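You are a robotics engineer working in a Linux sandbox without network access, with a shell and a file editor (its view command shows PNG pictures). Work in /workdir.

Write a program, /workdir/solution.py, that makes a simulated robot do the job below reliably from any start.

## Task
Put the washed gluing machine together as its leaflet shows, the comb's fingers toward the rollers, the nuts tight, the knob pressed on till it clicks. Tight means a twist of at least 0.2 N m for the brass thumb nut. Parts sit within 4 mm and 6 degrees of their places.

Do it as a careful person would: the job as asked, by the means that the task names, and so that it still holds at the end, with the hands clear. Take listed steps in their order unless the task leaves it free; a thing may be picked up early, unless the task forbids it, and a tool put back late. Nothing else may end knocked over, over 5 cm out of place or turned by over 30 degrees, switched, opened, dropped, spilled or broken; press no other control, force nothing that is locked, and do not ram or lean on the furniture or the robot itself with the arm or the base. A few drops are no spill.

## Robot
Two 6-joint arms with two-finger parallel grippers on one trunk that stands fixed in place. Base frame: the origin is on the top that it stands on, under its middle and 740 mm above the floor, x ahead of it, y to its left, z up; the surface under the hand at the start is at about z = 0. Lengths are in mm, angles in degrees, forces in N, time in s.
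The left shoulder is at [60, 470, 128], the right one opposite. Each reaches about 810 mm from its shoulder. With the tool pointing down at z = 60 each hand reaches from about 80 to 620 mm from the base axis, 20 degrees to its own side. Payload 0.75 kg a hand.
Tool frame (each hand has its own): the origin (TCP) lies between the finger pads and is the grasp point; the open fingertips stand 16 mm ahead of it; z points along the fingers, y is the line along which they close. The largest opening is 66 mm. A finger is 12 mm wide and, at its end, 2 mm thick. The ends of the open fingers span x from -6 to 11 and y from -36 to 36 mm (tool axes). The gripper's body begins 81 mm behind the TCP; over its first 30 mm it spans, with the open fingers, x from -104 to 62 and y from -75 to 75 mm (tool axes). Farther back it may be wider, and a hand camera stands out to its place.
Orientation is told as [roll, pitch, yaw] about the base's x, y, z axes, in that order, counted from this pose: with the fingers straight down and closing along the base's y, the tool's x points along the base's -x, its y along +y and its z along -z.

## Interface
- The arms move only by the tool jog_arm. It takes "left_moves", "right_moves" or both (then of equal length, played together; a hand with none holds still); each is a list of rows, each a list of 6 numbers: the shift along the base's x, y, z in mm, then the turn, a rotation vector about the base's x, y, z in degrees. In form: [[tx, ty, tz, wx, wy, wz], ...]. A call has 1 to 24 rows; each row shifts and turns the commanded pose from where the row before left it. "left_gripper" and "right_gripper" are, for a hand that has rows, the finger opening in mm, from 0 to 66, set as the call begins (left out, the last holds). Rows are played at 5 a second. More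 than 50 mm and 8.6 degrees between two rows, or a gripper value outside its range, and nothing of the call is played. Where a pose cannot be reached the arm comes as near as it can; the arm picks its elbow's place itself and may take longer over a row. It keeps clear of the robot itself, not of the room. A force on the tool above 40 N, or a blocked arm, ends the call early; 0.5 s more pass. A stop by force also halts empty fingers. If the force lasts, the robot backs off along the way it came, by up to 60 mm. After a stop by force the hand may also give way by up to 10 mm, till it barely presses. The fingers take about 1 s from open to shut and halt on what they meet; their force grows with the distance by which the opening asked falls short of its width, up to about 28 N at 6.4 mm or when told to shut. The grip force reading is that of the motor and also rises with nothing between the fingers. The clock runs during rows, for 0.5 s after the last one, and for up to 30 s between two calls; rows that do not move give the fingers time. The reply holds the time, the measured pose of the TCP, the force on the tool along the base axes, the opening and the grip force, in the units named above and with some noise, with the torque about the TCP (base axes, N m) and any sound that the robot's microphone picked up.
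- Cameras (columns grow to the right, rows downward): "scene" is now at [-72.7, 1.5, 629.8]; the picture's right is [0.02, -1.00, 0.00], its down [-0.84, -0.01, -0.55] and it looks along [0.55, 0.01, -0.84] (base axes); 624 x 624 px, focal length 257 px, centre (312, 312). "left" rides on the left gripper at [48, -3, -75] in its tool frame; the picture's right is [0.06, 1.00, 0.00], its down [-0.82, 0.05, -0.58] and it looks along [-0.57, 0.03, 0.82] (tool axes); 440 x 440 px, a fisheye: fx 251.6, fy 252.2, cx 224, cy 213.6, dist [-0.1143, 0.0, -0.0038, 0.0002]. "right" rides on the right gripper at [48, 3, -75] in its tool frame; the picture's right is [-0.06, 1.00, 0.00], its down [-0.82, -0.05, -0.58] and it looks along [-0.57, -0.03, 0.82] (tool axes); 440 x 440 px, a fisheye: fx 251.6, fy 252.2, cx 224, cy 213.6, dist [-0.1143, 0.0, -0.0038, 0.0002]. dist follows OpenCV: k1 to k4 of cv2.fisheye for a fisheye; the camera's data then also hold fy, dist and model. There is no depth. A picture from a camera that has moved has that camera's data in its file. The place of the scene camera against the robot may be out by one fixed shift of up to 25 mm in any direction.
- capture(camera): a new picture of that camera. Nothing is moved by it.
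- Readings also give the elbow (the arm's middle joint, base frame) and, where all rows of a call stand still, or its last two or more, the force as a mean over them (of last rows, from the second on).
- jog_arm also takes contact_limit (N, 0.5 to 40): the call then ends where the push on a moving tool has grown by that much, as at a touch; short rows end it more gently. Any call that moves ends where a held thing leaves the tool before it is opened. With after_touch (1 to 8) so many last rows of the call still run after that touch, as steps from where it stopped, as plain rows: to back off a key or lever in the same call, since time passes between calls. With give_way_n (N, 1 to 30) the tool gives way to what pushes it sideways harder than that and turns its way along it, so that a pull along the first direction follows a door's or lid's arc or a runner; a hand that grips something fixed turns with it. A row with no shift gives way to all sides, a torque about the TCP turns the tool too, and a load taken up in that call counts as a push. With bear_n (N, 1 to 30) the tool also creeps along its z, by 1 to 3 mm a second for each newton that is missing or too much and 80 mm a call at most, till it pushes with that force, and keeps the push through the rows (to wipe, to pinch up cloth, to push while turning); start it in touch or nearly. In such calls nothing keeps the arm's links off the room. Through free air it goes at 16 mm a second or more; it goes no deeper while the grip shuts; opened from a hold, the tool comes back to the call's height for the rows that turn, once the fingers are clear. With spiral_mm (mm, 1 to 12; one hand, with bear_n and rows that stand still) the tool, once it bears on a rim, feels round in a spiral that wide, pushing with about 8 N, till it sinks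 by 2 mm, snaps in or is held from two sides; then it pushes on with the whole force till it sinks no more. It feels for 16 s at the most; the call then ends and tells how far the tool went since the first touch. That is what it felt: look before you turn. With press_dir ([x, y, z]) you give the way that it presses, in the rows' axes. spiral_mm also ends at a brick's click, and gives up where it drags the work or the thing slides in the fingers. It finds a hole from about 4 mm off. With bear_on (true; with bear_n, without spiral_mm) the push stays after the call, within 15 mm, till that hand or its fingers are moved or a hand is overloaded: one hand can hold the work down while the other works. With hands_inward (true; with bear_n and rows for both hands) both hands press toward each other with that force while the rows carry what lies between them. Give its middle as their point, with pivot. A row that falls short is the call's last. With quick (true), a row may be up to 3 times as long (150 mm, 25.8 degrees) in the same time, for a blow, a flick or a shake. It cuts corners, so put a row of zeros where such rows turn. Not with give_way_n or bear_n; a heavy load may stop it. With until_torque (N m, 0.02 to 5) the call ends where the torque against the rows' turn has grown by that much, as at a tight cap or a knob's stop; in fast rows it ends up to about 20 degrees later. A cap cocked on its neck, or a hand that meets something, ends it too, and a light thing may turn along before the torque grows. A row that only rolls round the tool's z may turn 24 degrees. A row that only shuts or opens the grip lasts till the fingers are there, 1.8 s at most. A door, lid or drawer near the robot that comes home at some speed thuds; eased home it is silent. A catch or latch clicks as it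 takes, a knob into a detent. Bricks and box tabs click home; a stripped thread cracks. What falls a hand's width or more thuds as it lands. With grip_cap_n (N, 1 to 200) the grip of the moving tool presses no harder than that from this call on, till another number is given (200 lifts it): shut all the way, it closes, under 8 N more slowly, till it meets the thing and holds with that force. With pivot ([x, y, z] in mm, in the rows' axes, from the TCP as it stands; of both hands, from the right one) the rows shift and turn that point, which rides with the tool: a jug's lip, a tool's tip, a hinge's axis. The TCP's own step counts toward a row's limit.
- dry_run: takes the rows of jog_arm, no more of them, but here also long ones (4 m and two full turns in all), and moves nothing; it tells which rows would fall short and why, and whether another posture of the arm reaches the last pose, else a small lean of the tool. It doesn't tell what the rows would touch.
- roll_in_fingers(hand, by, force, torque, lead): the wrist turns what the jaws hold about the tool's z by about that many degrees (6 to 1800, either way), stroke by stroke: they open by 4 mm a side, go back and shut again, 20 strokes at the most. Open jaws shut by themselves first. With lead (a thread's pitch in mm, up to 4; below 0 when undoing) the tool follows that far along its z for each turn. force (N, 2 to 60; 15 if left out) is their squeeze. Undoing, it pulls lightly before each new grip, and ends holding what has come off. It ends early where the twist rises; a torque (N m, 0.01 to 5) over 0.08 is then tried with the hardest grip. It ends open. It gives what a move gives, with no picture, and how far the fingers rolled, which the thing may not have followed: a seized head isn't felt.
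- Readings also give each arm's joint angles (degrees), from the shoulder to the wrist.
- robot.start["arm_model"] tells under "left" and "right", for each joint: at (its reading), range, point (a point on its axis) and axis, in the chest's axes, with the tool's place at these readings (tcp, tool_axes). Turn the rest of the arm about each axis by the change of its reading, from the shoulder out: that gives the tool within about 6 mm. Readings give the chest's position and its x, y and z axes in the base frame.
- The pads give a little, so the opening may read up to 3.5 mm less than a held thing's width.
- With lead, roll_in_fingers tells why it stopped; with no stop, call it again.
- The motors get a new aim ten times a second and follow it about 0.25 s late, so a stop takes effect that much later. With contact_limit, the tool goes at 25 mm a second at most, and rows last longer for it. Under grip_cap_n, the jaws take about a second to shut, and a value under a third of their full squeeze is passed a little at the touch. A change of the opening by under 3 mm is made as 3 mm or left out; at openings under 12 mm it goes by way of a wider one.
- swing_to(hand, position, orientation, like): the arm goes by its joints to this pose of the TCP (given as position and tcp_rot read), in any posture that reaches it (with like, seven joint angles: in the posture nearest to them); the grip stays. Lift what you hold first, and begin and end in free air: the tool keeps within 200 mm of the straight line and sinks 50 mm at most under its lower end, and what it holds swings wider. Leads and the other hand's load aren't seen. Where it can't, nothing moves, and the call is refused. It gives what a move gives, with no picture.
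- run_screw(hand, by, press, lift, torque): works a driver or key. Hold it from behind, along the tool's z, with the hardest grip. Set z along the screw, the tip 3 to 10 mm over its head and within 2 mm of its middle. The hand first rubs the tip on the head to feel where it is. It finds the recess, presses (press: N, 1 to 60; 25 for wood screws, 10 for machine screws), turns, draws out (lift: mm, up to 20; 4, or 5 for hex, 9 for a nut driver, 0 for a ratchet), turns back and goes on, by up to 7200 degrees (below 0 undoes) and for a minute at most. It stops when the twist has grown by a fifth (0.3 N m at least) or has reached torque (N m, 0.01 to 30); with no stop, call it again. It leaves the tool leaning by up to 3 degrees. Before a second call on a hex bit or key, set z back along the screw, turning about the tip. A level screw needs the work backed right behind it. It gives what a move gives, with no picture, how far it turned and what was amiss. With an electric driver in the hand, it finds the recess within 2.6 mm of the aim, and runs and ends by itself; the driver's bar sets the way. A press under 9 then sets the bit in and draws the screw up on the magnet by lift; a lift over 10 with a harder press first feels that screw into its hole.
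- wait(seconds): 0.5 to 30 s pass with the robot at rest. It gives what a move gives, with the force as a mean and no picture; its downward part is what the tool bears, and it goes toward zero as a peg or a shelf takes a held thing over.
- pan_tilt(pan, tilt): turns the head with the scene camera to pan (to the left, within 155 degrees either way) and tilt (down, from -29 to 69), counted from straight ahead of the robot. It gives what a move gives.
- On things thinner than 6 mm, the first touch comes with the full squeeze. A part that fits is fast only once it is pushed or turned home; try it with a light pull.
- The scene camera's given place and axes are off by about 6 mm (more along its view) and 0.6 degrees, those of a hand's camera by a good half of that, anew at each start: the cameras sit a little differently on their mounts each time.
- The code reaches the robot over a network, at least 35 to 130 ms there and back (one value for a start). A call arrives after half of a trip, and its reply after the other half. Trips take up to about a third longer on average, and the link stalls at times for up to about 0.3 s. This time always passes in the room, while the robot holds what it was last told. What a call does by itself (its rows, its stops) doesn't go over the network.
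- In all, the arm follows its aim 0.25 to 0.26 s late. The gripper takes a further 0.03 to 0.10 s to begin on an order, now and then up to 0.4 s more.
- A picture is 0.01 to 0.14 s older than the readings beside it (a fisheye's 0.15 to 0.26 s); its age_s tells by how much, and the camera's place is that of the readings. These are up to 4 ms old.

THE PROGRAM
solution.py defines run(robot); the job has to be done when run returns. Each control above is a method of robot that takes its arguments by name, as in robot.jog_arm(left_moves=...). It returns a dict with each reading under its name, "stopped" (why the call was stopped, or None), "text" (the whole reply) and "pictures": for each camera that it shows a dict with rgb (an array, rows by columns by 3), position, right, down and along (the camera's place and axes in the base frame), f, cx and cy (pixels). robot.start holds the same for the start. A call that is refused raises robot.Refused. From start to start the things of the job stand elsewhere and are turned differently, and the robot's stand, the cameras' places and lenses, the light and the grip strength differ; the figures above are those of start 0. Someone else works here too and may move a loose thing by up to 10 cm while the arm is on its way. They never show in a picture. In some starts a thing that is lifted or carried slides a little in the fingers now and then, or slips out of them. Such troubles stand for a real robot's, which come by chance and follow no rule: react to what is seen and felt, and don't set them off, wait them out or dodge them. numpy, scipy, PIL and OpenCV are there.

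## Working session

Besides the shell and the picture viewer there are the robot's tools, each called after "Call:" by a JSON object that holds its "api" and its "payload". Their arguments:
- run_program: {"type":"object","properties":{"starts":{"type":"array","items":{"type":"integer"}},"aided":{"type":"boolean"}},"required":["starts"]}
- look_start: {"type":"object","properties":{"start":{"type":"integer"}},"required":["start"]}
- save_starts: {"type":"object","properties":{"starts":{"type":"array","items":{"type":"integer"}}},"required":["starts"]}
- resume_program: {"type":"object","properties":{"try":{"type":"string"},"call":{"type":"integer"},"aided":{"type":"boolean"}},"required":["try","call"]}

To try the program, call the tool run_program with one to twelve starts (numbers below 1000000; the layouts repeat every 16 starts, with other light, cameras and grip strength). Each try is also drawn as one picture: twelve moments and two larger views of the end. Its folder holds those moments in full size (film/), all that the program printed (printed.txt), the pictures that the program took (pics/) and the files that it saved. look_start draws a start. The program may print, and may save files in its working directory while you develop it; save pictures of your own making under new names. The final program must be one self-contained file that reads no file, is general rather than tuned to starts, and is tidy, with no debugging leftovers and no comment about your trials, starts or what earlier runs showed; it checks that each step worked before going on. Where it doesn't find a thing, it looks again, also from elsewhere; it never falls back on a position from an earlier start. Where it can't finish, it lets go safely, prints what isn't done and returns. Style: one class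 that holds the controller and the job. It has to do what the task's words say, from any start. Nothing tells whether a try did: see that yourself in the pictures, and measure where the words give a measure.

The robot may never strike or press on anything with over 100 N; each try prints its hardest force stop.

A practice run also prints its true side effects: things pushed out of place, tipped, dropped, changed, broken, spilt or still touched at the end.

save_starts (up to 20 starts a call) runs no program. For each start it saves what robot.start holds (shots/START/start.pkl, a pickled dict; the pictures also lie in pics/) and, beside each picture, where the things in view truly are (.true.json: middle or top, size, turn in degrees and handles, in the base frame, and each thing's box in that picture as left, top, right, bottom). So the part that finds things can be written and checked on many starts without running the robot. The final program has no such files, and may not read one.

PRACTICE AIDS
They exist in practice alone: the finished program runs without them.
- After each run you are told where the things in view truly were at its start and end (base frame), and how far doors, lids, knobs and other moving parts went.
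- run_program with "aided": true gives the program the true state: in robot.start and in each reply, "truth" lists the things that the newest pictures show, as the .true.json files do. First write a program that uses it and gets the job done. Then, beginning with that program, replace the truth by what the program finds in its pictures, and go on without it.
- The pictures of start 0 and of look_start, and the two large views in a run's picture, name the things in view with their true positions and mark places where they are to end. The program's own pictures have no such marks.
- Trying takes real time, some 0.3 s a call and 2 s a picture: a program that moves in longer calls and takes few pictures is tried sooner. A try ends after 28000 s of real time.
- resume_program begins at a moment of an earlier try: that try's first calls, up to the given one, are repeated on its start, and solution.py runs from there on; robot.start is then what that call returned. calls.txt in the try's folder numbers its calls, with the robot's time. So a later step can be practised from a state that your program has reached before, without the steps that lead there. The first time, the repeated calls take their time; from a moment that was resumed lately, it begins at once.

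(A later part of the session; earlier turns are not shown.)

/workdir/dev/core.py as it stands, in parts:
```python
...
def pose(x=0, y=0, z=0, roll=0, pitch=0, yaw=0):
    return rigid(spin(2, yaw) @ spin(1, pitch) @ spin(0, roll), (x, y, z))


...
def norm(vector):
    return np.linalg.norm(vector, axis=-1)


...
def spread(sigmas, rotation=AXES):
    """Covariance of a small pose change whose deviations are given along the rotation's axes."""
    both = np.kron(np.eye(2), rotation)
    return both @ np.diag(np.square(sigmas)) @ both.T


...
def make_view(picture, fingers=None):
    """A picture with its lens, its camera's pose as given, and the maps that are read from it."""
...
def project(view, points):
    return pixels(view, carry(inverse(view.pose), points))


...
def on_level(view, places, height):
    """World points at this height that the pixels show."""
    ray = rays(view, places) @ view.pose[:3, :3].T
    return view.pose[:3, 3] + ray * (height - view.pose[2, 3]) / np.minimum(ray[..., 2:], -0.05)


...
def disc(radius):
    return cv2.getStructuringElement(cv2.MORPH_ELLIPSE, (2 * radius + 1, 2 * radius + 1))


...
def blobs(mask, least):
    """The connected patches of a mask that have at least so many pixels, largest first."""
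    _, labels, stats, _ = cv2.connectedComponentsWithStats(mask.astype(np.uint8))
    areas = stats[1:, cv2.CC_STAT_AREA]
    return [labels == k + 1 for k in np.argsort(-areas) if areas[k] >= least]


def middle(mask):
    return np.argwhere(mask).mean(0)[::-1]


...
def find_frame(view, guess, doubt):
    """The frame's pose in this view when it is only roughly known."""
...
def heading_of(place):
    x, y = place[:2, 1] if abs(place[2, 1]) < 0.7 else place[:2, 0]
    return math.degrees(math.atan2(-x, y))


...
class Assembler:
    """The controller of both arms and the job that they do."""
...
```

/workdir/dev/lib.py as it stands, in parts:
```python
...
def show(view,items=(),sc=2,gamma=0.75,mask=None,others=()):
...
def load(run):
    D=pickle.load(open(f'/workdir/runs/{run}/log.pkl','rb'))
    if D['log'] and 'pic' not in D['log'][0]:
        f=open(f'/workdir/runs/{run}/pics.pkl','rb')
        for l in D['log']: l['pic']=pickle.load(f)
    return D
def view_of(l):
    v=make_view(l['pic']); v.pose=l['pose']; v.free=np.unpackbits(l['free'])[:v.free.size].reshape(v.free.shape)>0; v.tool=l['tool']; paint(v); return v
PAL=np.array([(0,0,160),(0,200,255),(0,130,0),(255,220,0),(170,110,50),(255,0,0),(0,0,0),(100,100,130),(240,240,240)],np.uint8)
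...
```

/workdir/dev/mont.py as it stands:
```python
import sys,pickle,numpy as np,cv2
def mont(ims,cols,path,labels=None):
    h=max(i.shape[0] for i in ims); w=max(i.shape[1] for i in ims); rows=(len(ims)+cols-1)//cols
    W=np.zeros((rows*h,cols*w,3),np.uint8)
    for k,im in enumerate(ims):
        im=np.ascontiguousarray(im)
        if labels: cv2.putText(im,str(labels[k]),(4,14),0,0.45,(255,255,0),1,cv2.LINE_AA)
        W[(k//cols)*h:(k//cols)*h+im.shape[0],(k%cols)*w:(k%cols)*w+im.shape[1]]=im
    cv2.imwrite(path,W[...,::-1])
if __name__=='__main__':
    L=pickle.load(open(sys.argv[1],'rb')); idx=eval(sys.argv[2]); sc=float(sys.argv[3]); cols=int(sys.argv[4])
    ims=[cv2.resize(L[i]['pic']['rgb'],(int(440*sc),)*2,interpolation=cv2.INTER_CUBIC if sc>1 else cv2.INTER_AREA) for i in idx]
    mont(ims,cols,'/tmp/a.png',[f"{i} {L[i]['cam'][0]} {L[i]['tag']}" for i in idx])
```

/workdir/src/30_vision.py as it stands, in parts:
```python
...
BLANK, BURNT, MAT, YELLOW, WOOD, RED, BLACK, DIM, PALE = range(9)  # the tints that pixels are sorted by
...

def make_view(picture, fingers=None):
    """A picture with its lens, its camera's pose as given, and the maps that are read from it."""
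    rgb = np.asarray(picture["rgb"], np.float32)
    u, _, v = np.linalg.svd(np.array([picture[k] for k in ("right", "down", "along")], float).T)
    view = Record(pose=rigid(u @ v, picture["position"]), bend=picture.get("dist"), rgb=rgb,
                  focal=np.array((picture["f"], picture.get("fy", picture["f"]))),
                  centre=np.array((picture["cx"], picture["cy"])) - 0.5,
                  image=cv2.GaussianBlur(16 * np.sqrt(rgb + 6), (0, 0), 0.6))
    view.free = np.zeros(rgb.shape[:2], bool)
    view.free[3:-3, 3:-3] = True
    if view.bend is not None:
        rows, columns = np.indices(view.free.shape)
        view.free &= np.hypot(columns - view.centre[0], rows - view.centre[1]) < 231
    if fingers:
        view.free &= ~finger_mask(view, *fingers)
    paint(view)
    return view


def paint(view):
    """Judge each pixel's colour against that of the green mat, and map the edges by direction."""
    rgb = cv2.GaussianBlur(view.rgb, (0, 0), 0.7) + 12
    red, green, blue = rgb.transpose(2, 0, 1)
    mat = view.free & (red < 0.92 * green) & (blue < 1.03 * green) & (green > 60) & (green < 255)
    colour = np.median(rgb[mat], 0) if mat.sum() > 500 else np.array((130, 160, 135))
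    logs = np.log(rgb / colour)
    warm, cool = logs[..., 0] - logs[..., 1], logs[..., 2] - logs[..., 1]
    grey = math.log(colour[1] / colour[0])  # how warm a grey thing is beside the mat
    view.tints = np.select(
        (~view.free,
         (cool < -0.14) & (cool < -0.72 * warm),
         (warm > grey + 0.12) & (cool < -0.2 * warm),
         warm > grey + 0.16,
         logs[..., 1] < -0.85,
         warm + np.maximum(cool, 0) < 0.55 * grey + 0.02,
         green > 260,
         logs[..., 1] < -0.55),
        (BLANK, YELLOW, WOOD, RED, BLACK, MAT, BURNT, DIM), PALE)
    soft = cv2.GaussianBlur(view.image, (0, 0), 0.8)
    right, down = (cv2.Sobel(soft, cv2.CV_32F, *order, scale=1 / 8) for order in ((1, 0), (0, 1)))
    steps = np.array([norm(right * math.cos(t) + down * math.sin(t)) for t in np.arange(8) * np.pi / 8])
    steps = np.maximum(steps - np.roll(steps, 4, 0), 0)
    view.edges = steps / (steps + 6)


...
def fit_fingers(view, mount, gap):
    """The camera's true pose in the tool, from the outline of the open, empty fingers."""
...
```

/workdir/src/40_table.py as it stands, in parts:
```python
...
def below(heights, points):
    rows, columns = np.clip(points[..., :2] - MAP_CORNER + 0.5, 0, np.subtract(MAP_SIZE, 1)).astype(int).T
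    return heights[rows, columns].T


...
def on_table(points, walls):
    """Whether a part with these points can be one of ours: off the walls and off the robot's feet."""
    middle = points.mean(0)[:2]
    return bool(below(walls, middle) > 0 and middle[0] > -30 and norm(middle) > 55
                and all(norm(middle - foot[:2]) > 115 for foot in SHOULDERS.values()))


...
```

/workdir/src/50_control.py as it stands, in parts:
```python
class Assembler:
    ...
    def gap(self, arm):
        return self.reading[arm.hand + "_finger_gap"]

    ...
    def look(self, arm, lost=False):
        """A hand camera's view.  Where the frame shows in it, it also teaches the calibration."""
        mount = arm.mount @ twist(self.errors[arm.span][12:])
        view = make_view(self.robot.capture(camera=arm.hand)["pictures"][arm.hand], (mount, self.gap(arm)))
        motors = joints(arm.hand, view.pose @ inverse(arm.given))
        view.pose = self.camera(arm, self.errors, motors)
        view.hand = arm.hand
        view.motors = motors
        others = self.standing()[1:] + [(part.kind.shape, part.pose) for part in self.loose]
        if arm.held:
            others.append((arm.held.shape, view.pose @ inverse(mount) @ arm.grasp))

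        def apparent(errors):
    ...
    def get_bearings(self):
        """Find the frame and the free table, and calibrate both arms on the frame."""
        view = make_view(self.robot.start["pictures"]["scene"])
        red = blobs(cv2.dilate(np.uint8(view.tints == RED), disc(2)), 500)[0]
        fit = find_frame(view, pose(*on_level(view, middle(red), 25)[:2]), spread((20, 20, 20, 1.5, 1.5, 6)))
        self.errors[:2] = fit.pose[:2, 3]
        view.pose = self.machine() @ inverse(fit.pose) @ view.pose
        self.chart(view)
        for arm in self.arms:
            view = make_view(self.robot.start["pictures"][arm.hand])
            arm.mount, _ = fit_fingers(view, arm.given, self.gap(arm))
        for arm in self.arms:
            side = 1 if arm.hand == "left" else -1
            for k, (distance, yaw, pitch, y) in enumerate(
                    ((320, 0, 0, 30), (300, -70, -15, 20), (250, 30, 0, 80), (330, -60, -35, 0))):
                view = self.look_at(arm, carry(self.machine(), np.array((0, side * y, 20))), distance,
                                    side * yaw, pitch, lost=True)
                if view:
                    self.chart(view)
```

Call:
{"api": "run_program", "payload": {"starts": [17,18,20,27,31,19,22,23,24,26,28,29]}}

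```text
start 17: the program ran to its end; ended at 172 s after 64 calls; force stops 0; side effects: none; picture: runs/011_start17/film.png
truly, at the start (base frame, mm): glue pan middle [438.0, 63.0, 14.0], turned -90.0 degrees; bronze half bearing middle [106.0, 15.0, 8.0], turned 160.0 degrees; white spacer block middle [316.0, 163.0, 21.0], turned 177.0 degrees; bronze half bearing middle [247.0, -305.0, 8.0], turned -53.0 degrees; black cap bar middle [544.0, -462.0, 6.0], turned -86.0 degrees; bronze half bearing middle [270.0, -193.0, 8.0], turned 127.0 degrees; white spacer block middle [557.0, -340.0, 21.0], turned -103.0 degrees; bronze half bearing middle [120.0, -301.0, 8.0], turned -125.0 degrees; black cap bar middle [459.0, -115.0, 6.0], turned 178.0 degrees; brass glue roller middle [261.0, 382.0, 38.0], turned 159.0 degrees; rubber feed roller middle [328.0, 365.0, 28.0], turned 159.0 degrees; steel metering roller middle [384.0, 343.0, 27.0], turned 159.0 degrees; pick-off comb middle [518.0, 360.0, 11.0], turned -91.0 degrees; brass thumb nut middle [268.0, -410.0, 7.0], turned -132.0 degrees; brass thumb nut middle [197.0, -234.0, 7.0], turned -72.0 degrees; brass thumb nut middle [439.0, -339.0, 7.0], turned -89.0 degrees
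truly, at the end (base frame, mm): glue pan middle [438.0, 63.0, 14.0], turned -90.0 degrees; bronze half bearing middle [106.0, 15.0, 8.0], turned 160.0 degrees; white spacer block middle [316.0, 163.0, 21.0], turned 177.0 degrees; bronze half bearing middle [247.0, -305.0, 8.0], turned -53.0 degrees; black cap bar middle [544.0, -462.0, 6.0], turned -86.0 degrees; bronze half bearing middle [270.0, -193.0, 8.0], turned 127.0 degrees; white spacer block middle [557.0, -340.0, 21.0], turned -103.0 degrees; bronze half bearing middle [120.0, -301.0, 8.0], turned -125.0 degrees; black cap bar middle [459.0, -115.0, 6.0], turned 178.0 degrees; brass glue roller middle [261.0, 382.0, 38.0], turned 159.0 degrees; rubber feed roller middle [328.0, 365.0, 28.0], turned 159.0 degrees; steel metering roller middle [384.0, 343.0, 27.0], turned 159.0 degrees; pick-off comb middle [518.0, 360.0, 11.0], turned -91.0 degrees; brass thumb nut middle [268.0, -410.0, 7.0], turned -132.0 degrees; brass thumb nut middle [197.0, -234.0, 7.0], turned -72.0 degrees; brass thumb nut middle [439.0, -339.0, 7.0], turned -89.0 degrees
[57 153s cpu52] 27 views comb:3

start 18: the program ran to its end; ended at 181 s after 62 calls; force stops 0; side effects: none; picture: runs/011_start18/film.png
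truly, at the start (base frame, mm): glue pan middle [457.0, 92.0, 14.0], turned 105.0 degrees; bronze half bearing middle [559.0, -418.0, 8.0], turned 6.0 degrees; white spacer block middle [178.0, -293.0, 21.0], turned -155.0 degrees; bronze half bearing middle [252.0, -333.0, 8.0], turned -99.0 degrees; black cap bar middle [154.0, -103.0, 6.0], turned 86.0 degrees; bronze half bearing middle [443.0, -228.0, 8.0], turned -81.0 degrees; white spacer block middle [539.0, -348.0, 21.0], turned 129.0 degrees; bronze half bearing middle [376.0, -417.0, 8.0], turned -58.0 degrees; black cap bar middle [321.0, -306.0, 6.0], turned 12.0 degrees; brass glue roller middle [159.0, 244.0, 38.0], turned 174.0 degrees; rubber feed roller middle [229.0, 245.0, 28.0], turned 174.0 degrees; steel metering roller middle [289.0, 239.0, 27.0], turned 174.0 degrees; pick-off comb middle [346.0, 214.0, 24.0], turned 77.0 degrees; brass thumb nut middle [390.0, -273.0, 7.0], turned 144.0 degrees; brass thumb nut middle [68.0, -261.0, 7.0], turned -24.0 degrees; brass thumb nut middle [173.0, -192.0, 7.0], turned -152.0 degrees
truly, at the end (base frame, mm): glue pan middle [457.0, 92.0, 14.0], turned 105.0 degrees; bronze half bearing middle [559.0, -418.0, 8.0], turned 6.0 degrees; white spacer block middle [178.0, -293.0, 21.0], turned -155.0 degrees; bronze half bearing middle [252.0, -333.0, 8.0], turned -99.0 degrees; black cap bar middle [154.0, -103.0, 6.0], turned 86.0 degrees; bronze half bearing middle [443.0, -228.0, 8.0], turned -81.0 degrees; white spacer block middle [539.0, -348.0, 21.0], turned 129.0 degrees; bronze half bearing middle [376.0, -417.0, 8.0], turned -58.0 degrees; black cap bar middle [321.0, -306.0, 6.0], turned 12.0 degrees; brass glue roller middle [159.0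, 244.0, 38.0], turned 174.0 degrees; rubber feed roller middle [229.0, 245.0, 28.0], turned 174.0 degrees; steel metering roller middle [289.0, 239.0, 27.0], turned 174.0 degrees; pick-off comb middle [346.0, 214.0, 24.0], turned 77.0 degrees; brass thumb nut middle [390.0, -273.0, 7.0], turned 144.0 degrees; brass thumb nut middle [68.0, -261.0, 7.0], turned -24.0 degrees; brass thumb nut middle [173.0, -192.0, 7.0], turned -152.0 degrees
[55 160s cpu50] 25 views comb:2

start 20: the program ran to its end; ended at 206 s after 72 calls; force stops 0; side effects: none; picture: runs/011_start20/film.png
truly, at the start (base frame, mm): glue pan middle [451.0, -44.0, 14.0], turned 95.0 degrees; bronze half bearing middle [167.0, -90.0, 8.0], turned -143.0 degrees; white spacer block middle [312.0, -285.0, 21.0], turned 158.0 degrees; bronze half bearing middle [119.0, -324.0, 8.0], turned -130.0 degrees; black cap bar middle [445.0, -175.0, 6.0], turned -67.0 degrees; bronze half bearing middle [164.0, -226.0, 8.0], turned -60.0 degrees; white spacer block middle [254.0, -517.0, 21.0], turned -1.0 degrees; bronze half bearing middle [278.0, -350.0, 8.0], turned -125.0 degrees; black cap bar middle [476.0, -349.0, 6.0], turned 105.0 degrees; brass glue roller middle [159.0, 262.0, 38.0], turned 178.0 degrees; rubber feed roller middle [228.0, 267.0, 28.0], turned 178.0 degrees; steel metering roller middle [288.0, 264.0, 27.0], turned 178.0 degrees; pick-off comb middle [498.0, 275.0, 11.0], turned 89.0 degrees; brass thumb nut middle [378.0, -384.0, 7.0], turned -1.0 degrees; brass thumb nut middle [208.0, -543.0, 7.0], turned -2.0 degrees; brass thumb nut middle [333.0, -384.0, 7.0], turned -77.0 degrees
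truly, at the end (base frame, mm): glue pan middle [451.0, -44.0, 14.0], turned 95.0 degrees; bronze half bearing middle [167.0, -90.0, 8.0], turned -143.0 degrees; white spacer block middle [312.0, -285.0, 21.0], turned 158.0 degrees; bronze half bearing middle [119.0, -324.0, 8.0], turned -130.0 degrees; black cap bar middle [445.0, -175.0, 6.0], turned -67.0 degrees; bronze half bearing middle [164.0, -226.0, 8.0], turned -60.0 degrees; white spacer block middle [254.0, -517.0, 21.0], turned -1.0 degrees; bronze half bearing middle [278.0, -350.0, 8.0], turned -125.0 degrees; black cap bar middle [476.0, -349.0, 6.0], turned 105.0 degrees; brass glue roller middle [159.0, 262.0, 38.0], turned 178.0 degrees; rubber feed roller middle [228.0, 267.0, 28.0], turned 178.0 degrees; steel metering roller middle [288.0, 264.0, 27.0], turned 178.0 degrees; pick-off comb middle [498.0, 275.0, 11.0], turned 89.0 degrees; brass thumb nut middle [378.0, -384.0, 7.0], turned -1.0 degrees; brass thumb nut middle [208.0, -543.0, 7.0], turned -2.0 degrees; brass thumb nut middle [333.0, -384.0, 7.0], turned -77.0 degrees
[65 186s cpu59] 30 views comb:2

start 27: the program ran to its end; ended at 177 s after 62 calls; force stops 0; side effects: none; picture: runs/011_start27/film.png
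truly, at the start (base frame, mm): glue pan middle [441.0, -44.0, 14.0], turned 92.0 degrees; bronze half bearing middle [305.0, -264.0, 8.0], turned 111.0 degrees; white spacer block middle [235.0, -444.0, 21.0], turned 75.0 degrees; bronze half bearing middle [223.0, -347.0, 8.0], turned -74.0 degrees; black cap bar middle [191.0, -58.0, 6.0], turned -26.0 degrees; bronze half bearing middle [289.0, -364.0, 8.0], turned -155.0 degrees; white spacer block middle [471.0, -400.0, 21.0], turned 135.0 degrees; bronze half bearing middle [149.0, -344.0, 8.0], turned -86.0 degrees; black cap bar middle [408.0, -494.0, 6.0], turned -149.0 degrees; brass glue roller middle [160.0, 172.0, 38.0], turned -164.0 degrees; rubber feed roller middle [224.0, 199.0, 28.0], turned -164.0 degrees; steel metering roller middle [282.0, 216.0, 27.0], turned -164.0 degrees; pick-off comb middle [499.0, 183.0, 11.0], turned -93.0 degrees; brass thumb nut middle [116.0, -133.0, 7.0], turned 25.0 degrees; brass thumb nut middle [537.0, -439.0, 7.0], turned 9.0 degrees; brass thumb nut middle [487.0, -157.0, 7.0], turned 22.0 degrees
truly, at the end (base frame, mm): glue pan middle [441.0, -44.0, 14.0], turned 92.0 degrees; bronze half bearing middle [305.0, -264.0, 8.0], turned 111.0 degrees; white spacer block middle [235.0, -444.0, 21.0], turned 75.0 degrees; bronze half bearing middle [223.0, -347.0, 8.0], turned -74.0 degrees; black cap bar middle [191.0, -58.0, 6.0], turned -26.0 degrees; bronze half bearing middle [289.0, -364.0, 8.0], turned -155.0 degrees; white spacer block middle [471.0, -400.0, 21.0], turned 135.0 degrees; bronze half bearing middle [149.0, -344.0, 8.0], turned -86.0 degrees; black cap bar middle [408.0, -494.0, 6.0], turned -149.0 degrees; brass glue roller middle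 [160.0, 172.0, 38.0], turned -164.0 degrees; rubber feed roller middle [224.0, 199.0, 28.0], turned -164.0 degrees; steel metering roller middle [282.0, 216.0, 27.0], turned -164.0 degrees; pick-off comb middle [499.0, 183.0, 11.0], turned -93.0 degrees; brass thumb nut middle [116.0, -133.0, 7.0], turned 25.0 degrees; brass thumb nut middle [537.0, -439.0, 7.0], turned 9.0 degrees; brass thumb nut middle [487.0, -157.0, 7.0], turned 22.0 degrees
[55 156s cpu49] 25 views comb:3

start 31: the program ran to its end; ended at 0 s after 0 calls; force stops 0; side effects: none; picture: runs/011_start31/film.png
truly, at the start (base frame, mm): glue pan middle [463.0, -14.0, 14.0], turned 80.0 degrees; bronze half bearing middle [393.0, -222.0, 8.0], turned -94.0 degrees; white spacer block middle [437.0, -305.0, 21.0], turned -47.0 degrees; bronze half bearing middle [326.0, -251.0, 8.0], turned -89.0 degrees; black cap bar middle [166.0, -11.0, 6.0], turned 154.0 degrees; bronze half bearing middle [328.0, -462.0, 8.0], turned -121.0 degrees; white spacer block middle [532.0, -407.0, 21.0], turned 76.0 degrees; bronze half bearing middle [298.0, -337.0, 8.0], turned -87.0 degrees; black cap bar middle [185.0, -309.0, 6.0], turned 145.0 degrees; brass glue roller middle [139.0, 206.0, 38.0], turned -176.0 degrees; rubber feed roller middle [208.0, 219.0, 28.0], turned -176.0 degrees; steel metering roller middle [268.0, 223.0, 27.0], turned -176.0 degrees; pick-off comb middle [363.0, 213.0, 11.0], turned 97.0 degrees; brass thumb nut middle [258.0, -548.0, 7.0], turned -73.0 degrees; brass thumb nut middle [85.0, -109.0, 7.0], turned -52.0 degrees; brass thumb nut middle [529.0, -327.0, 7.0], turned -52.0 degrees
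truly, at the end (base frame, mm): glue pan middle [463.0, -14.0, 14.0], turned 80.0 degrees; bronze half bearing middle [393.0, -222.0, 8.0], turned -94.0 degrees; white spacer block middle [437.0, -305.0, 21.0], turned -47.0 degrees; bronze half bearing middle [326.0, -251.0, 8.0], turned -89.0 degrees; black cap bar middle [166.0, -11.0, 6.0], turned 154.0 degrees; bronze half bearing middle [328.0, -462.0, 8.0], turned -121.0 degrees; white spacer block middle [532.0, -407.0, 21.0], turned 76.0 degrees; bronze half bearing middle [298.0, -337.0, 8.0], turned -87.0 degrees; black cap bar middle [185.0, -309.0, 6.0], turned 145.0 degrees; brass glue roller middle [139.0, 206.0, 38.0], turned -176.0 degrees; rubber feed roller middle [208.0, 219.0, 28.0], turned -176.0 degrees; steel metering roller middle [268.0, 223.0, 27.0], turned -176.0 degrees; pick-off comb middle [363.0, 213.0, 11.0], turned 97.0 degrees; brass thumb nut middle [258.0, -548.0, 7.0], turned -73.0 degrees; brass thumb nut middle [85.0, -109.0, 7.0], turned -52.0 degrees; brass thumb nut middle [529.0, -327.0, 7.0], turned -52.0 degrees
[0 0s cpu3] EXC Setback('no free way for the left arm') ['survey:1118', 'look_at:1060', 'travel:983', 'park:1003', 'travel:998']

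start 19: the program ran to its end; ended at 167 s after 59 calls; force stops 0; side effects: none; picture: runs/011_start19/film.png
truly, at the start (base frame, mm): 
truly, at the end (base frame, mm): 
[52 148s cpu47] 24 views comb:2

start 22: the program ran to its end; ended at 184 s after 64 calls; force stops 0; side effects: none; picture: runs/011_start22/film.png
truly, at the start (base frame, mm): 
truly, at the end (base frame, mm): 
[57 160s cpu56] 27 views comb:2

start 23: the program ran to its end; ended at 188 s after 66 calls; force stops 0; side effects: none; picture: runs/011_start23/film.png
truly, at the start (base frame, mm): 
truly, at the end (base frame, mm): 
[59 168s cpu53] 27 views comb:2

start 24: the program ran to its end; ended at 177 s after 62 calls; force stops 0; side effects: none; picture: runs/011_start24/film.png
truly, at the start (base frame, mm): 
truly, at the end (base frame, mm): 
[55 158s cpu55] 26 views comb:2

start 26: the program ran to its end; ended at 179 s after 65 calls; force stops 0; side effects: none; picture: runs/011_start26/film.png
truly, at the start (base frame, mm): 
truly, at the end (base frame, mm): 
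[58 159s cpu55] 27 views comb:3

start 28: the program ran to its end; ended at 178 s after 65 calls; force stops 0; side effects: none; picture: runs/011_start28/film.png
truly, at the start (base frame, mm): 
truly, at the end (base frame, mm): 
[58 158s cpu56] 27 views comb:3

start 29: the program ran to its end; ended at 188 s after 66 calls; force stops 0; side effects: none; picture: runs/011_start29/film.png
truly, at the start (base frame, mm): 
truly, at the end (base frame, mm): 
[59 168s cpu56] 28 views comb:2
```

```bash
cd /workdir/dev && cat > t_s11.py <<'EOF'
from lib import *
ims=[];lab=[]
for S in (17,18,20,27,19,22,23,24,26,28,29):
    D=pickle.load(open(f'/workdir/runs/011_start{S}/log.pkl','rb'))
    print(S,D['errors'][:2].round(),' | '.join('(%.0f,%.0f,%.0f) h%.0f p%.0f q%.2f s%.1f sh%.1f'%(*T[:3,3],heading_of(T),np.degrees(np.arctan2(-T[2,0],T[2,2])),q,sc,sh) for n,T,q,sc,sh in D['loose'] if n=='comb'), 'minq %.2f'%min(q for n,T,q,sc,sh in D['loose'] if n!='comb'), [round(heading_of(T)) for n,T,q,sc,sh in D['loose'] if n=='knob'])
for S in (17,20,23,24,28,29):
    D=load(f'011_start{S}')
    kn=[T for n,T,*_ in D['loose'] if n=='knob'][0]
    for l in D['log']:
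        if l['tag']=='knob':
            v=view_of(l); im=show(v,(),1,gamma=0.45); m=project(v,kn[:3,3])
            im=cv2.getRectSubPix(im,(110,110),tuple(map(float,m))); ims.append(cv2.resize(im,None,fx=2.6,fy=2.6,interpolation=cv2.INTER_CUBIC)); lab.append(S)
mont(ims,6,'/tmp/a.png',lab)
EOF
python t_s11.py; ls /workdir/runs/011_start31 /workdir/runs/011_start31/pics
```

```text
17 [296.00   2.00] (501,366,11) h0 p-4 q1.79 s0.9 sh1.0 | (643,-217,18) h-104 p74 q1.03 s0.6 sh1.0 | (536,-51,20) h2 p50 q1.17 s0.7 sh1.0 minq 1.24 [25]
18 [304.00 -48.00] (356,215,23) h168 p1 q1.57 s0.8 sh1.0 | (541,-157,19) h-178 p128 q1.14 s0.9 sh1.0 minq 1.17 [-21]
20 [299.00 -51.00] (507,275,10) h179 p-1 q1.77 s0.9 sh1.0 | (542,-60,16) h-1 p-118 q1.10 s0.8 sh0.9 minq 1.19 [-1]
27 [300.00 -51.00] (538,-110,25) h178 p125 q1.03 s0.7 sh0.7 | (495,182,8) h-3 p-9 q1.76 s0.9 sh1.0 | (540,37,20) h-1 p44 q1.01 s0.6 sh1.0 minq 1.32 [170]
19 [297.00 -46.00] (406,226,6) h-157 p-88 q1.46 s0.7 sh1.0 | (533,-110,30) h180 p121 q1.05 s0.8 sh0.9 minq 1.14 [18]
22 [299.00   2.00] (405,331,2) h-176 p-87 q1.60 s0.8 sh1.0 | (539,-97,19) h-180 p127 q1.17 s0.9 sh1.0 minq 1.33 [19]
23 [294.00 -49.00] (370,212,23) h-17 p-2 q1.65 s0.8 sh1.0 | (536,-101,17) h2 p50 q1.17 s0.7 sh1.0 minq 1.21 [-5]
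24 [200.00   1.00] (351,327,11) h103 p-3 q1.58 s0.7 sh1.0 | (441,-54,17) h2 p49 q1.19 s0.7 sh1.0 minq 1.31 [26]
26 [ 298.00 -148.00] (396,236,11) h26 p-0 q1.45 s0.8 sh0.9 | (645,-364,5) h-98 p-91 q1.01 s0.7 sh1.0 | (538,-193,19) h-178 p130 q1.16 s0.7 sh1.0 minq 1.35 [13]
28 [200.00 -51.00] (293,230,14) h163 p3 q1.67 s0.7 sh1.0 | (433,16,22) h-179 p129 q1.04 s0.7 sh0.9 | (434,-130,21) h180 p128 q1.19 s0.7 sh1.0 minq 1.26 [-17]
29 [296.00  -3.00] (474,387,13) h-11 p43 q1.64 s0.7 sh1.0 | (533,-101,20) h-180 p132 q1.17 s0.7 sh1.0 minq 1.24 [-18]
/workdir/runs/011_start31:
film
film.png
log.pkl
pics
printed.txt
solution.py

/workdir/runs/011_start31/pics:
000_left.json
000_left.png
000_right.json
000_right.png
000_scene.json
000_scene.png
```

View /tmp/a.png

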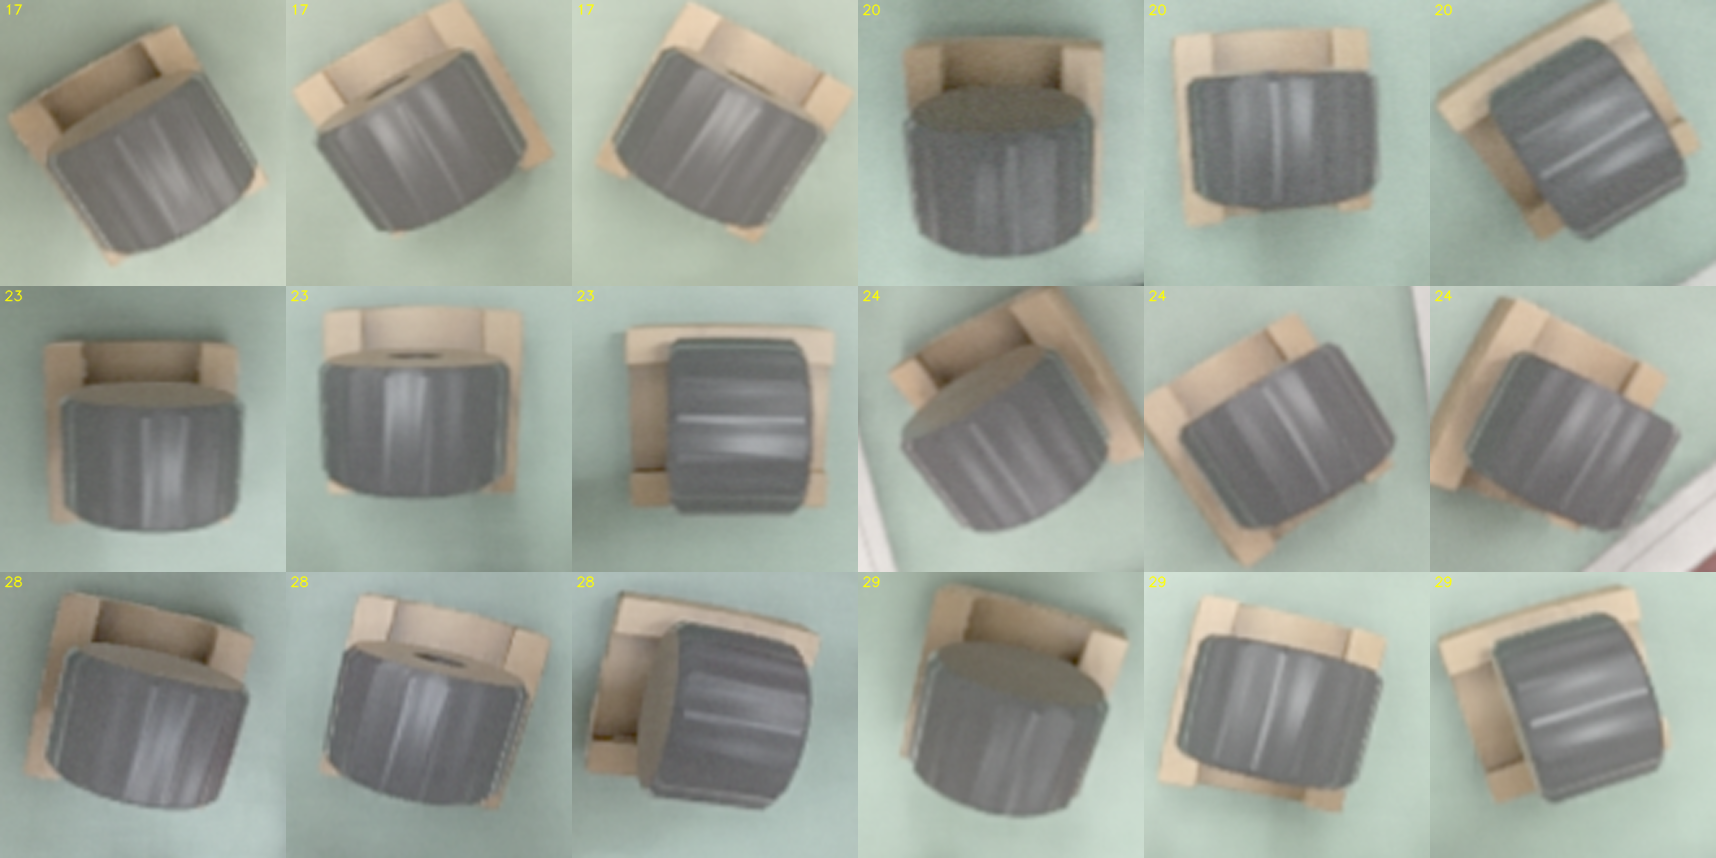

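Call:
{"api": "save_starts", "payload": {"starts": [31]}}

```text
shots/31: start.pkl, pics/000_scene.true.json, pics/000_right.true.json, pics/000_left.true.json
```

```bash
cd /workdir/dev && cat > t_31.py <<'EOF'
from lib import *
st=pickle.load(open('/workdir/shots/31/start.pkl','rb'))
v=make_view(st['pictures']['scene'])
mont([show(v,(),1,1),PAL[v.tints]],2,'/tmp/a.png')
print(v.rgb[380,250],v.rgb[440,300],v.rgb[260,520],v.rgb[100,300])
EOF
python t_31.py
```

```text
[197.00 191.00 152.00] [86.00 71.00 68.00] [164.00 137.00 115.00] [190.00 155.00 136.00]
```

View /tmp/a.png

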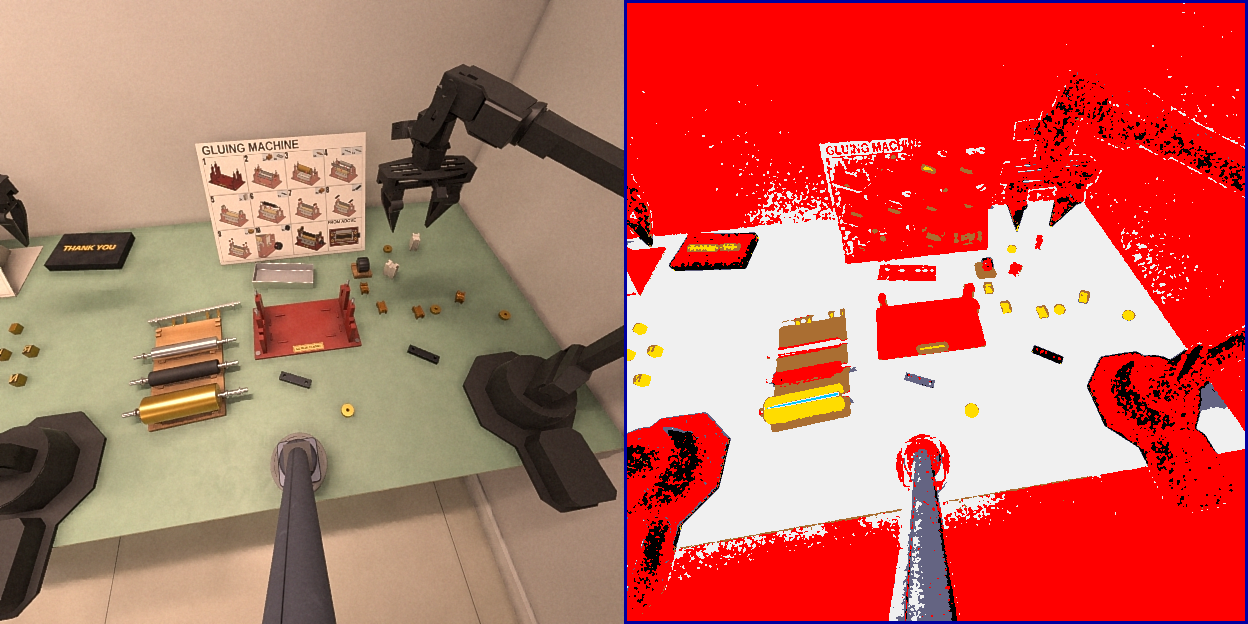

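```bash
cd /workdir && python - <<'EOF'
p='src/30_vision.py'; s=open(p).read()
a=s.index('def paint(view):'); b=s.index('    soft = cv2.GaussianBlur(view.image')
s=s[:a]+'''def paint(view, mat=None):
    """Sort the pixels by their colour beside that of the green mat, and map the edges by direction.

    The mat is the greenest thing in sight, or the one that is like the mat of an earlier view.
    """
    rgb = cv2.GaussianBlur(view.rgb, (0, 0), 0.7) + 12
    logs = np.log(rgb)
    lit = view.free & (rgb[..., 1] > 65) & (rgb.max(2) < 260)
    hues = cv2.blur(logs[..., ::2] - logs[..., 1:2], (5, 5))
    if mat is None:
        alike = lit & (hues[..., 0] < np.percentile(hues[lit, 0], 4) + 0.07)
    else:
        alike = lit & (norm(hues - (mat[::2] - mat[1])) < 0.08)
    view.mat = np.median(logs[alike], 0) if mat is None or alike.sum() > 4000 else mat
    logs -= view.mat
    warm, cool = logs[..., 0] - logs[..., 1], logs[..., 2] - logs[..., 1]
    view.tints = np.select(
        (~view.free,
         (cool < -0.14) & (cool < -0.72 * warm),
         (warm > 0.29) & (cool < -0.2 * warm),
         warm > 0.33,
         logs[..., 1] < -0.85,
         warm + np.maximum(cool, 0) < 0.11,
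         rgb.max(2) > 260,
         logs[..., 1] < -0.55),
        (BLANK, YELLOW, WOOD, RED, BLACK, MAT, BURNT, DIM), PALE)
'''+s[b:]
s=s.replace("def make_view(picture, fingers=None):","def make_view(picture, fingers=None, mat=None):").replace("    paint(view)\n","    paint(view, mat)\n")
open(p,'w').write(s)
p='src/50_control.py'; s=open(p).read()
s=s.replace("(mount, self.gap(arm)))\n","(mount, self.gap(arm)), arm.mat)\n")
s=s.replace("            arm.mount, _ = fit_fingers(view, arm.given, self.gap(arm))\n","            arm.mat, arm.mount = view.mat, fit_fingers(view, arm.given, self.gap(arm))[0]\n")
open(p,'w').write(s)
p='src/40_table.py'; s=open(p).read()
s=s.replace("below(walls, middle) > 0 and","below(walls, middle) > 12 and")
open(p,'w').write(s)
EOF
```

```text
(no output)
```

Call:
{"api": "save_starts", "payload": {"starts": [32,33,34,35,36,37,38,39,40,41,42,43,44,45,46,47,48,49,50,51]}}

```text
shots/32: start.pkl, pics/000_scene.true.json, pics/000_right.true.json, pics/000_left.true.json
shots/33: start.pkl, pics/000_scene.true.json, pics/000_right.true.json, pics/000_left.true.json
shots/34: start.pkl, pics/000_scene.true.json, pics/000_right.true.json, pics/000_left.true.json
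shots/35: start.pkl, 
shots/36: start.pkl, pics/000_scene.true.json, pics/000_right.true.json, pics/000_left.true.json
shots/37: start.pkl, pics/000_scene.true.json, pics/000_right.true.json, pics/000_left.true.json
shots/38: start.pkl, 
shots/39: start.pkl, 
shots/40: start.pkl, 
shots/41: start.pkl, pics/000_scene.true.json, pics/000_right.true.json, pics/000_left.true.json
shots/42: start.pkl, 
shots/43: start.pkl, pics/000_scene.true.json, pics/000_right.true.json, pics/000_left.true.json
shots/44: start.pkl, 
shots/45: start.pkl, 
shots/46: start.pkl, pics/000_scene.true.json, pics/000_right.true.json, pics/000_left.true.json
shots/47: start.pkl, pics/000_scene.true.json, pics/000_right.true.json, pics/000_left.true.json
shots/48: start.pkl, pics/000_scene.true.json, pics/000_right.true.json, pics/000_left.true.json
shots/49: start.pkl, pics/000_scene.true.json, pics/000_right.true.json, pics/000_left.true.json
shots/50: start.pkl, pics/000_scene.true.json, pics/000_right.true.json, pics/000_left.true.json
shots/51: start.pkl, 
```

```bash
cd /workdir/dev && cat > t_light.py <<'EOF'
from lib import *
import os
cv2.setNumThreads(0)
rows=[]
for S in sorted(map(int,os.listdir('/workdir/shots'))):
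    st=pickle.load(open(f'/workdir/shots/{S}/start.pkl','rb'))
    class R: start=st
    a=Assembler(R()); out=[]
    view = make_view(st["pictures"]["scene"])
    red = blobs(cv2.dilate(np.uint8(view.tints == RED), disc(2)), 500)[0]
    fit = find_frame(view, pose(*on_level(view, middle(red), 25)[:2]), spread((20, 20, 20, 1.5, 1.5, 6)))
    V=[view]; sc=[]
    for arm in a.arms:
        v=make_view(st['pictures'][arm.hand]); m,h=fit_fingers(v,arm.given,a.gap(arm)); V.append(v); sc.append(h)
    rows.append((S,V,fit,sc))
    if S>16: print(S,'frame %.2f'%fit.score,fit.pose[:2,3].round(),'fing',np.round(sc,2),' '.join('(%.2f %.2f %d)'%(v.mat[0]-v.mat[1],v.mat[2]-v.mat[1],np.exp(v.mat[1])) for v in V))
ext=[]
for S,V,fit,sc in rows:
    for k,v in enumerate(V): ext.append((v.mat[0]-v.mat[2],np.exp(v.mat[1]),S,k,v))
pick=sorted(ext,key=lambda e:e[0]); pick=pick[:2]+pick[-4:]; b=sorted(ext,key=lambda e:e[1]); pick+=b[:3]+b[-3:]
ims=[];lab=[]
for _,_,S,k,v in pick:
    r=lambda im:cv2.resize(im,(290,290),interpolation=cv2.INTER_AREA)
    ims+=[r(show(v,(),1,1)),r(PAL[v.tints])]; lab+=[f'{S}/{k}','']
mont(ims,6,'/tmp/a.png',lab)
EOF
python t_light.py
```

```text
31 frame 0.78 [298.00 -50.00] fing [0.91 0.91] (0.02 -0.23 178) (-0.09 -0.17 184) (-0.09 -0.16 196)
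32 frame 0.80 [310.00 -13.00] fing [0.91 0.89] (-0.20 -0.08 169) (-0.14 -0.12 177) (-0.29 -0.04 215)
33 frame 0.72 [288.00  -8.00] fing [0.89 0.92] (-0.14 -0.10 155) (-0.12 -0.11 141) (-0.11 -0.12 188)
34 frame 0.82 [303.00 -56.00] fing [0.88 0.96] (-0.06 -0.17 170) (-0.09 -0.15 213) (-0.10 -0.16 229)
35 frame 0.80 [304.00 -44.00] fing [0.90 0.91] (-0.19 -0.12 144) (-0.16 -0.13 161) (-0.18 -0.13 197)
36 frame 0.69 [306.00 -30.00] fing [0.86 0.93] (-0.12 -0.14 172) (-0.16 -0.11 159) (-0.14 -0.12 216)
37 frame 0.80 [302.00 -44.00] fing [0.88 0.91] (-0.18 -0.08 166) (-0.16 -0.10 187) (-0.20 -0.08 227)
38 frame 0.79 [305.00  -8.00] fing [0.79 0.90] (-0.18 -0.08 186) (-0.17 -0.10 138) (-0.18 -0.08 219)
39 frame 0.70 [314.00 -58.00] fing [0.91 0.91] (-0.14 -0.16 146) (-0.15 -0.15 157) (-0.16 -0.14 162)
40 frame 0.75 [197.00   4.00] fing [0.86 0.84] (-0.13 -0.18 143) (-0.13 -0.18 171) (-0.11 -0.17 153)
41 frame 0.76 [296.00 -48.00] fing [0.87 0.88] (-0.22 -0.10 136) (-0.22 -0.11 152) (-0.19 -0.11 157)
42 frame 0.83 [ 290.00 -140.00] fing [0.91 0.91] (-0.18 -0.12 152) (-0.22 -0.11 155) (-0.20 -0.11 200)
43 frame 0.81 [300.00 -50.00] fing [0.94 0.90] (-0.12 -0.13 187) (-0.12 -0.13 225) (-0.11 -0.13 216)
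44 frame 0.75 [199.00 -52.00] fing [0.87 0.91] (-0.19 -0.08 158) (-0.17 -0.05 152) (-0.14 -0.10 195)
45 frame 0.75 [303.00  13.00] fing [0.93 0.85] (-0.14 -0.15 158) (-0.16 -0.14 161) (-0.17 -0.11 172)
46 frame 0.77 [214.00 -45.00] fing [0.89 0.80] (-0.14 -0.16 134) (-0.19 -0.12 164) (-0.16 -0.15 171)
47 frame 0.76 [303.00 -54.00] fing [0.91 0.90] (-0.22 -0.09 153) (-0.16 -0.12 155) (-0.16 -0.10 170)
48 frame 0.70 [297.00  11.00] fing [0.85 0.90] (-0.19 -0.17 139) (-0.16 -0.16 153) (-0.19 -0.13 164)
49 frame 0.71 [321.00  11.00] fing [0.88 0.86] (-0.09 -0.17 158) (-0.15 -0.14 165) (-0.13 -0.15 181)
50 frame 0.76 [284.00 -50.00] fing [0.85 0.90] (-0.18 -0.11 144) (-0.17 -0.11 164) (-0.16 -0.12 149)
51 frame 0.71 [313.00 -37.00] fing [0.87 0.90] (-0.17 -0.17 142) (-0.15 -0.17 178) (-0.18 -0.17 183)
```

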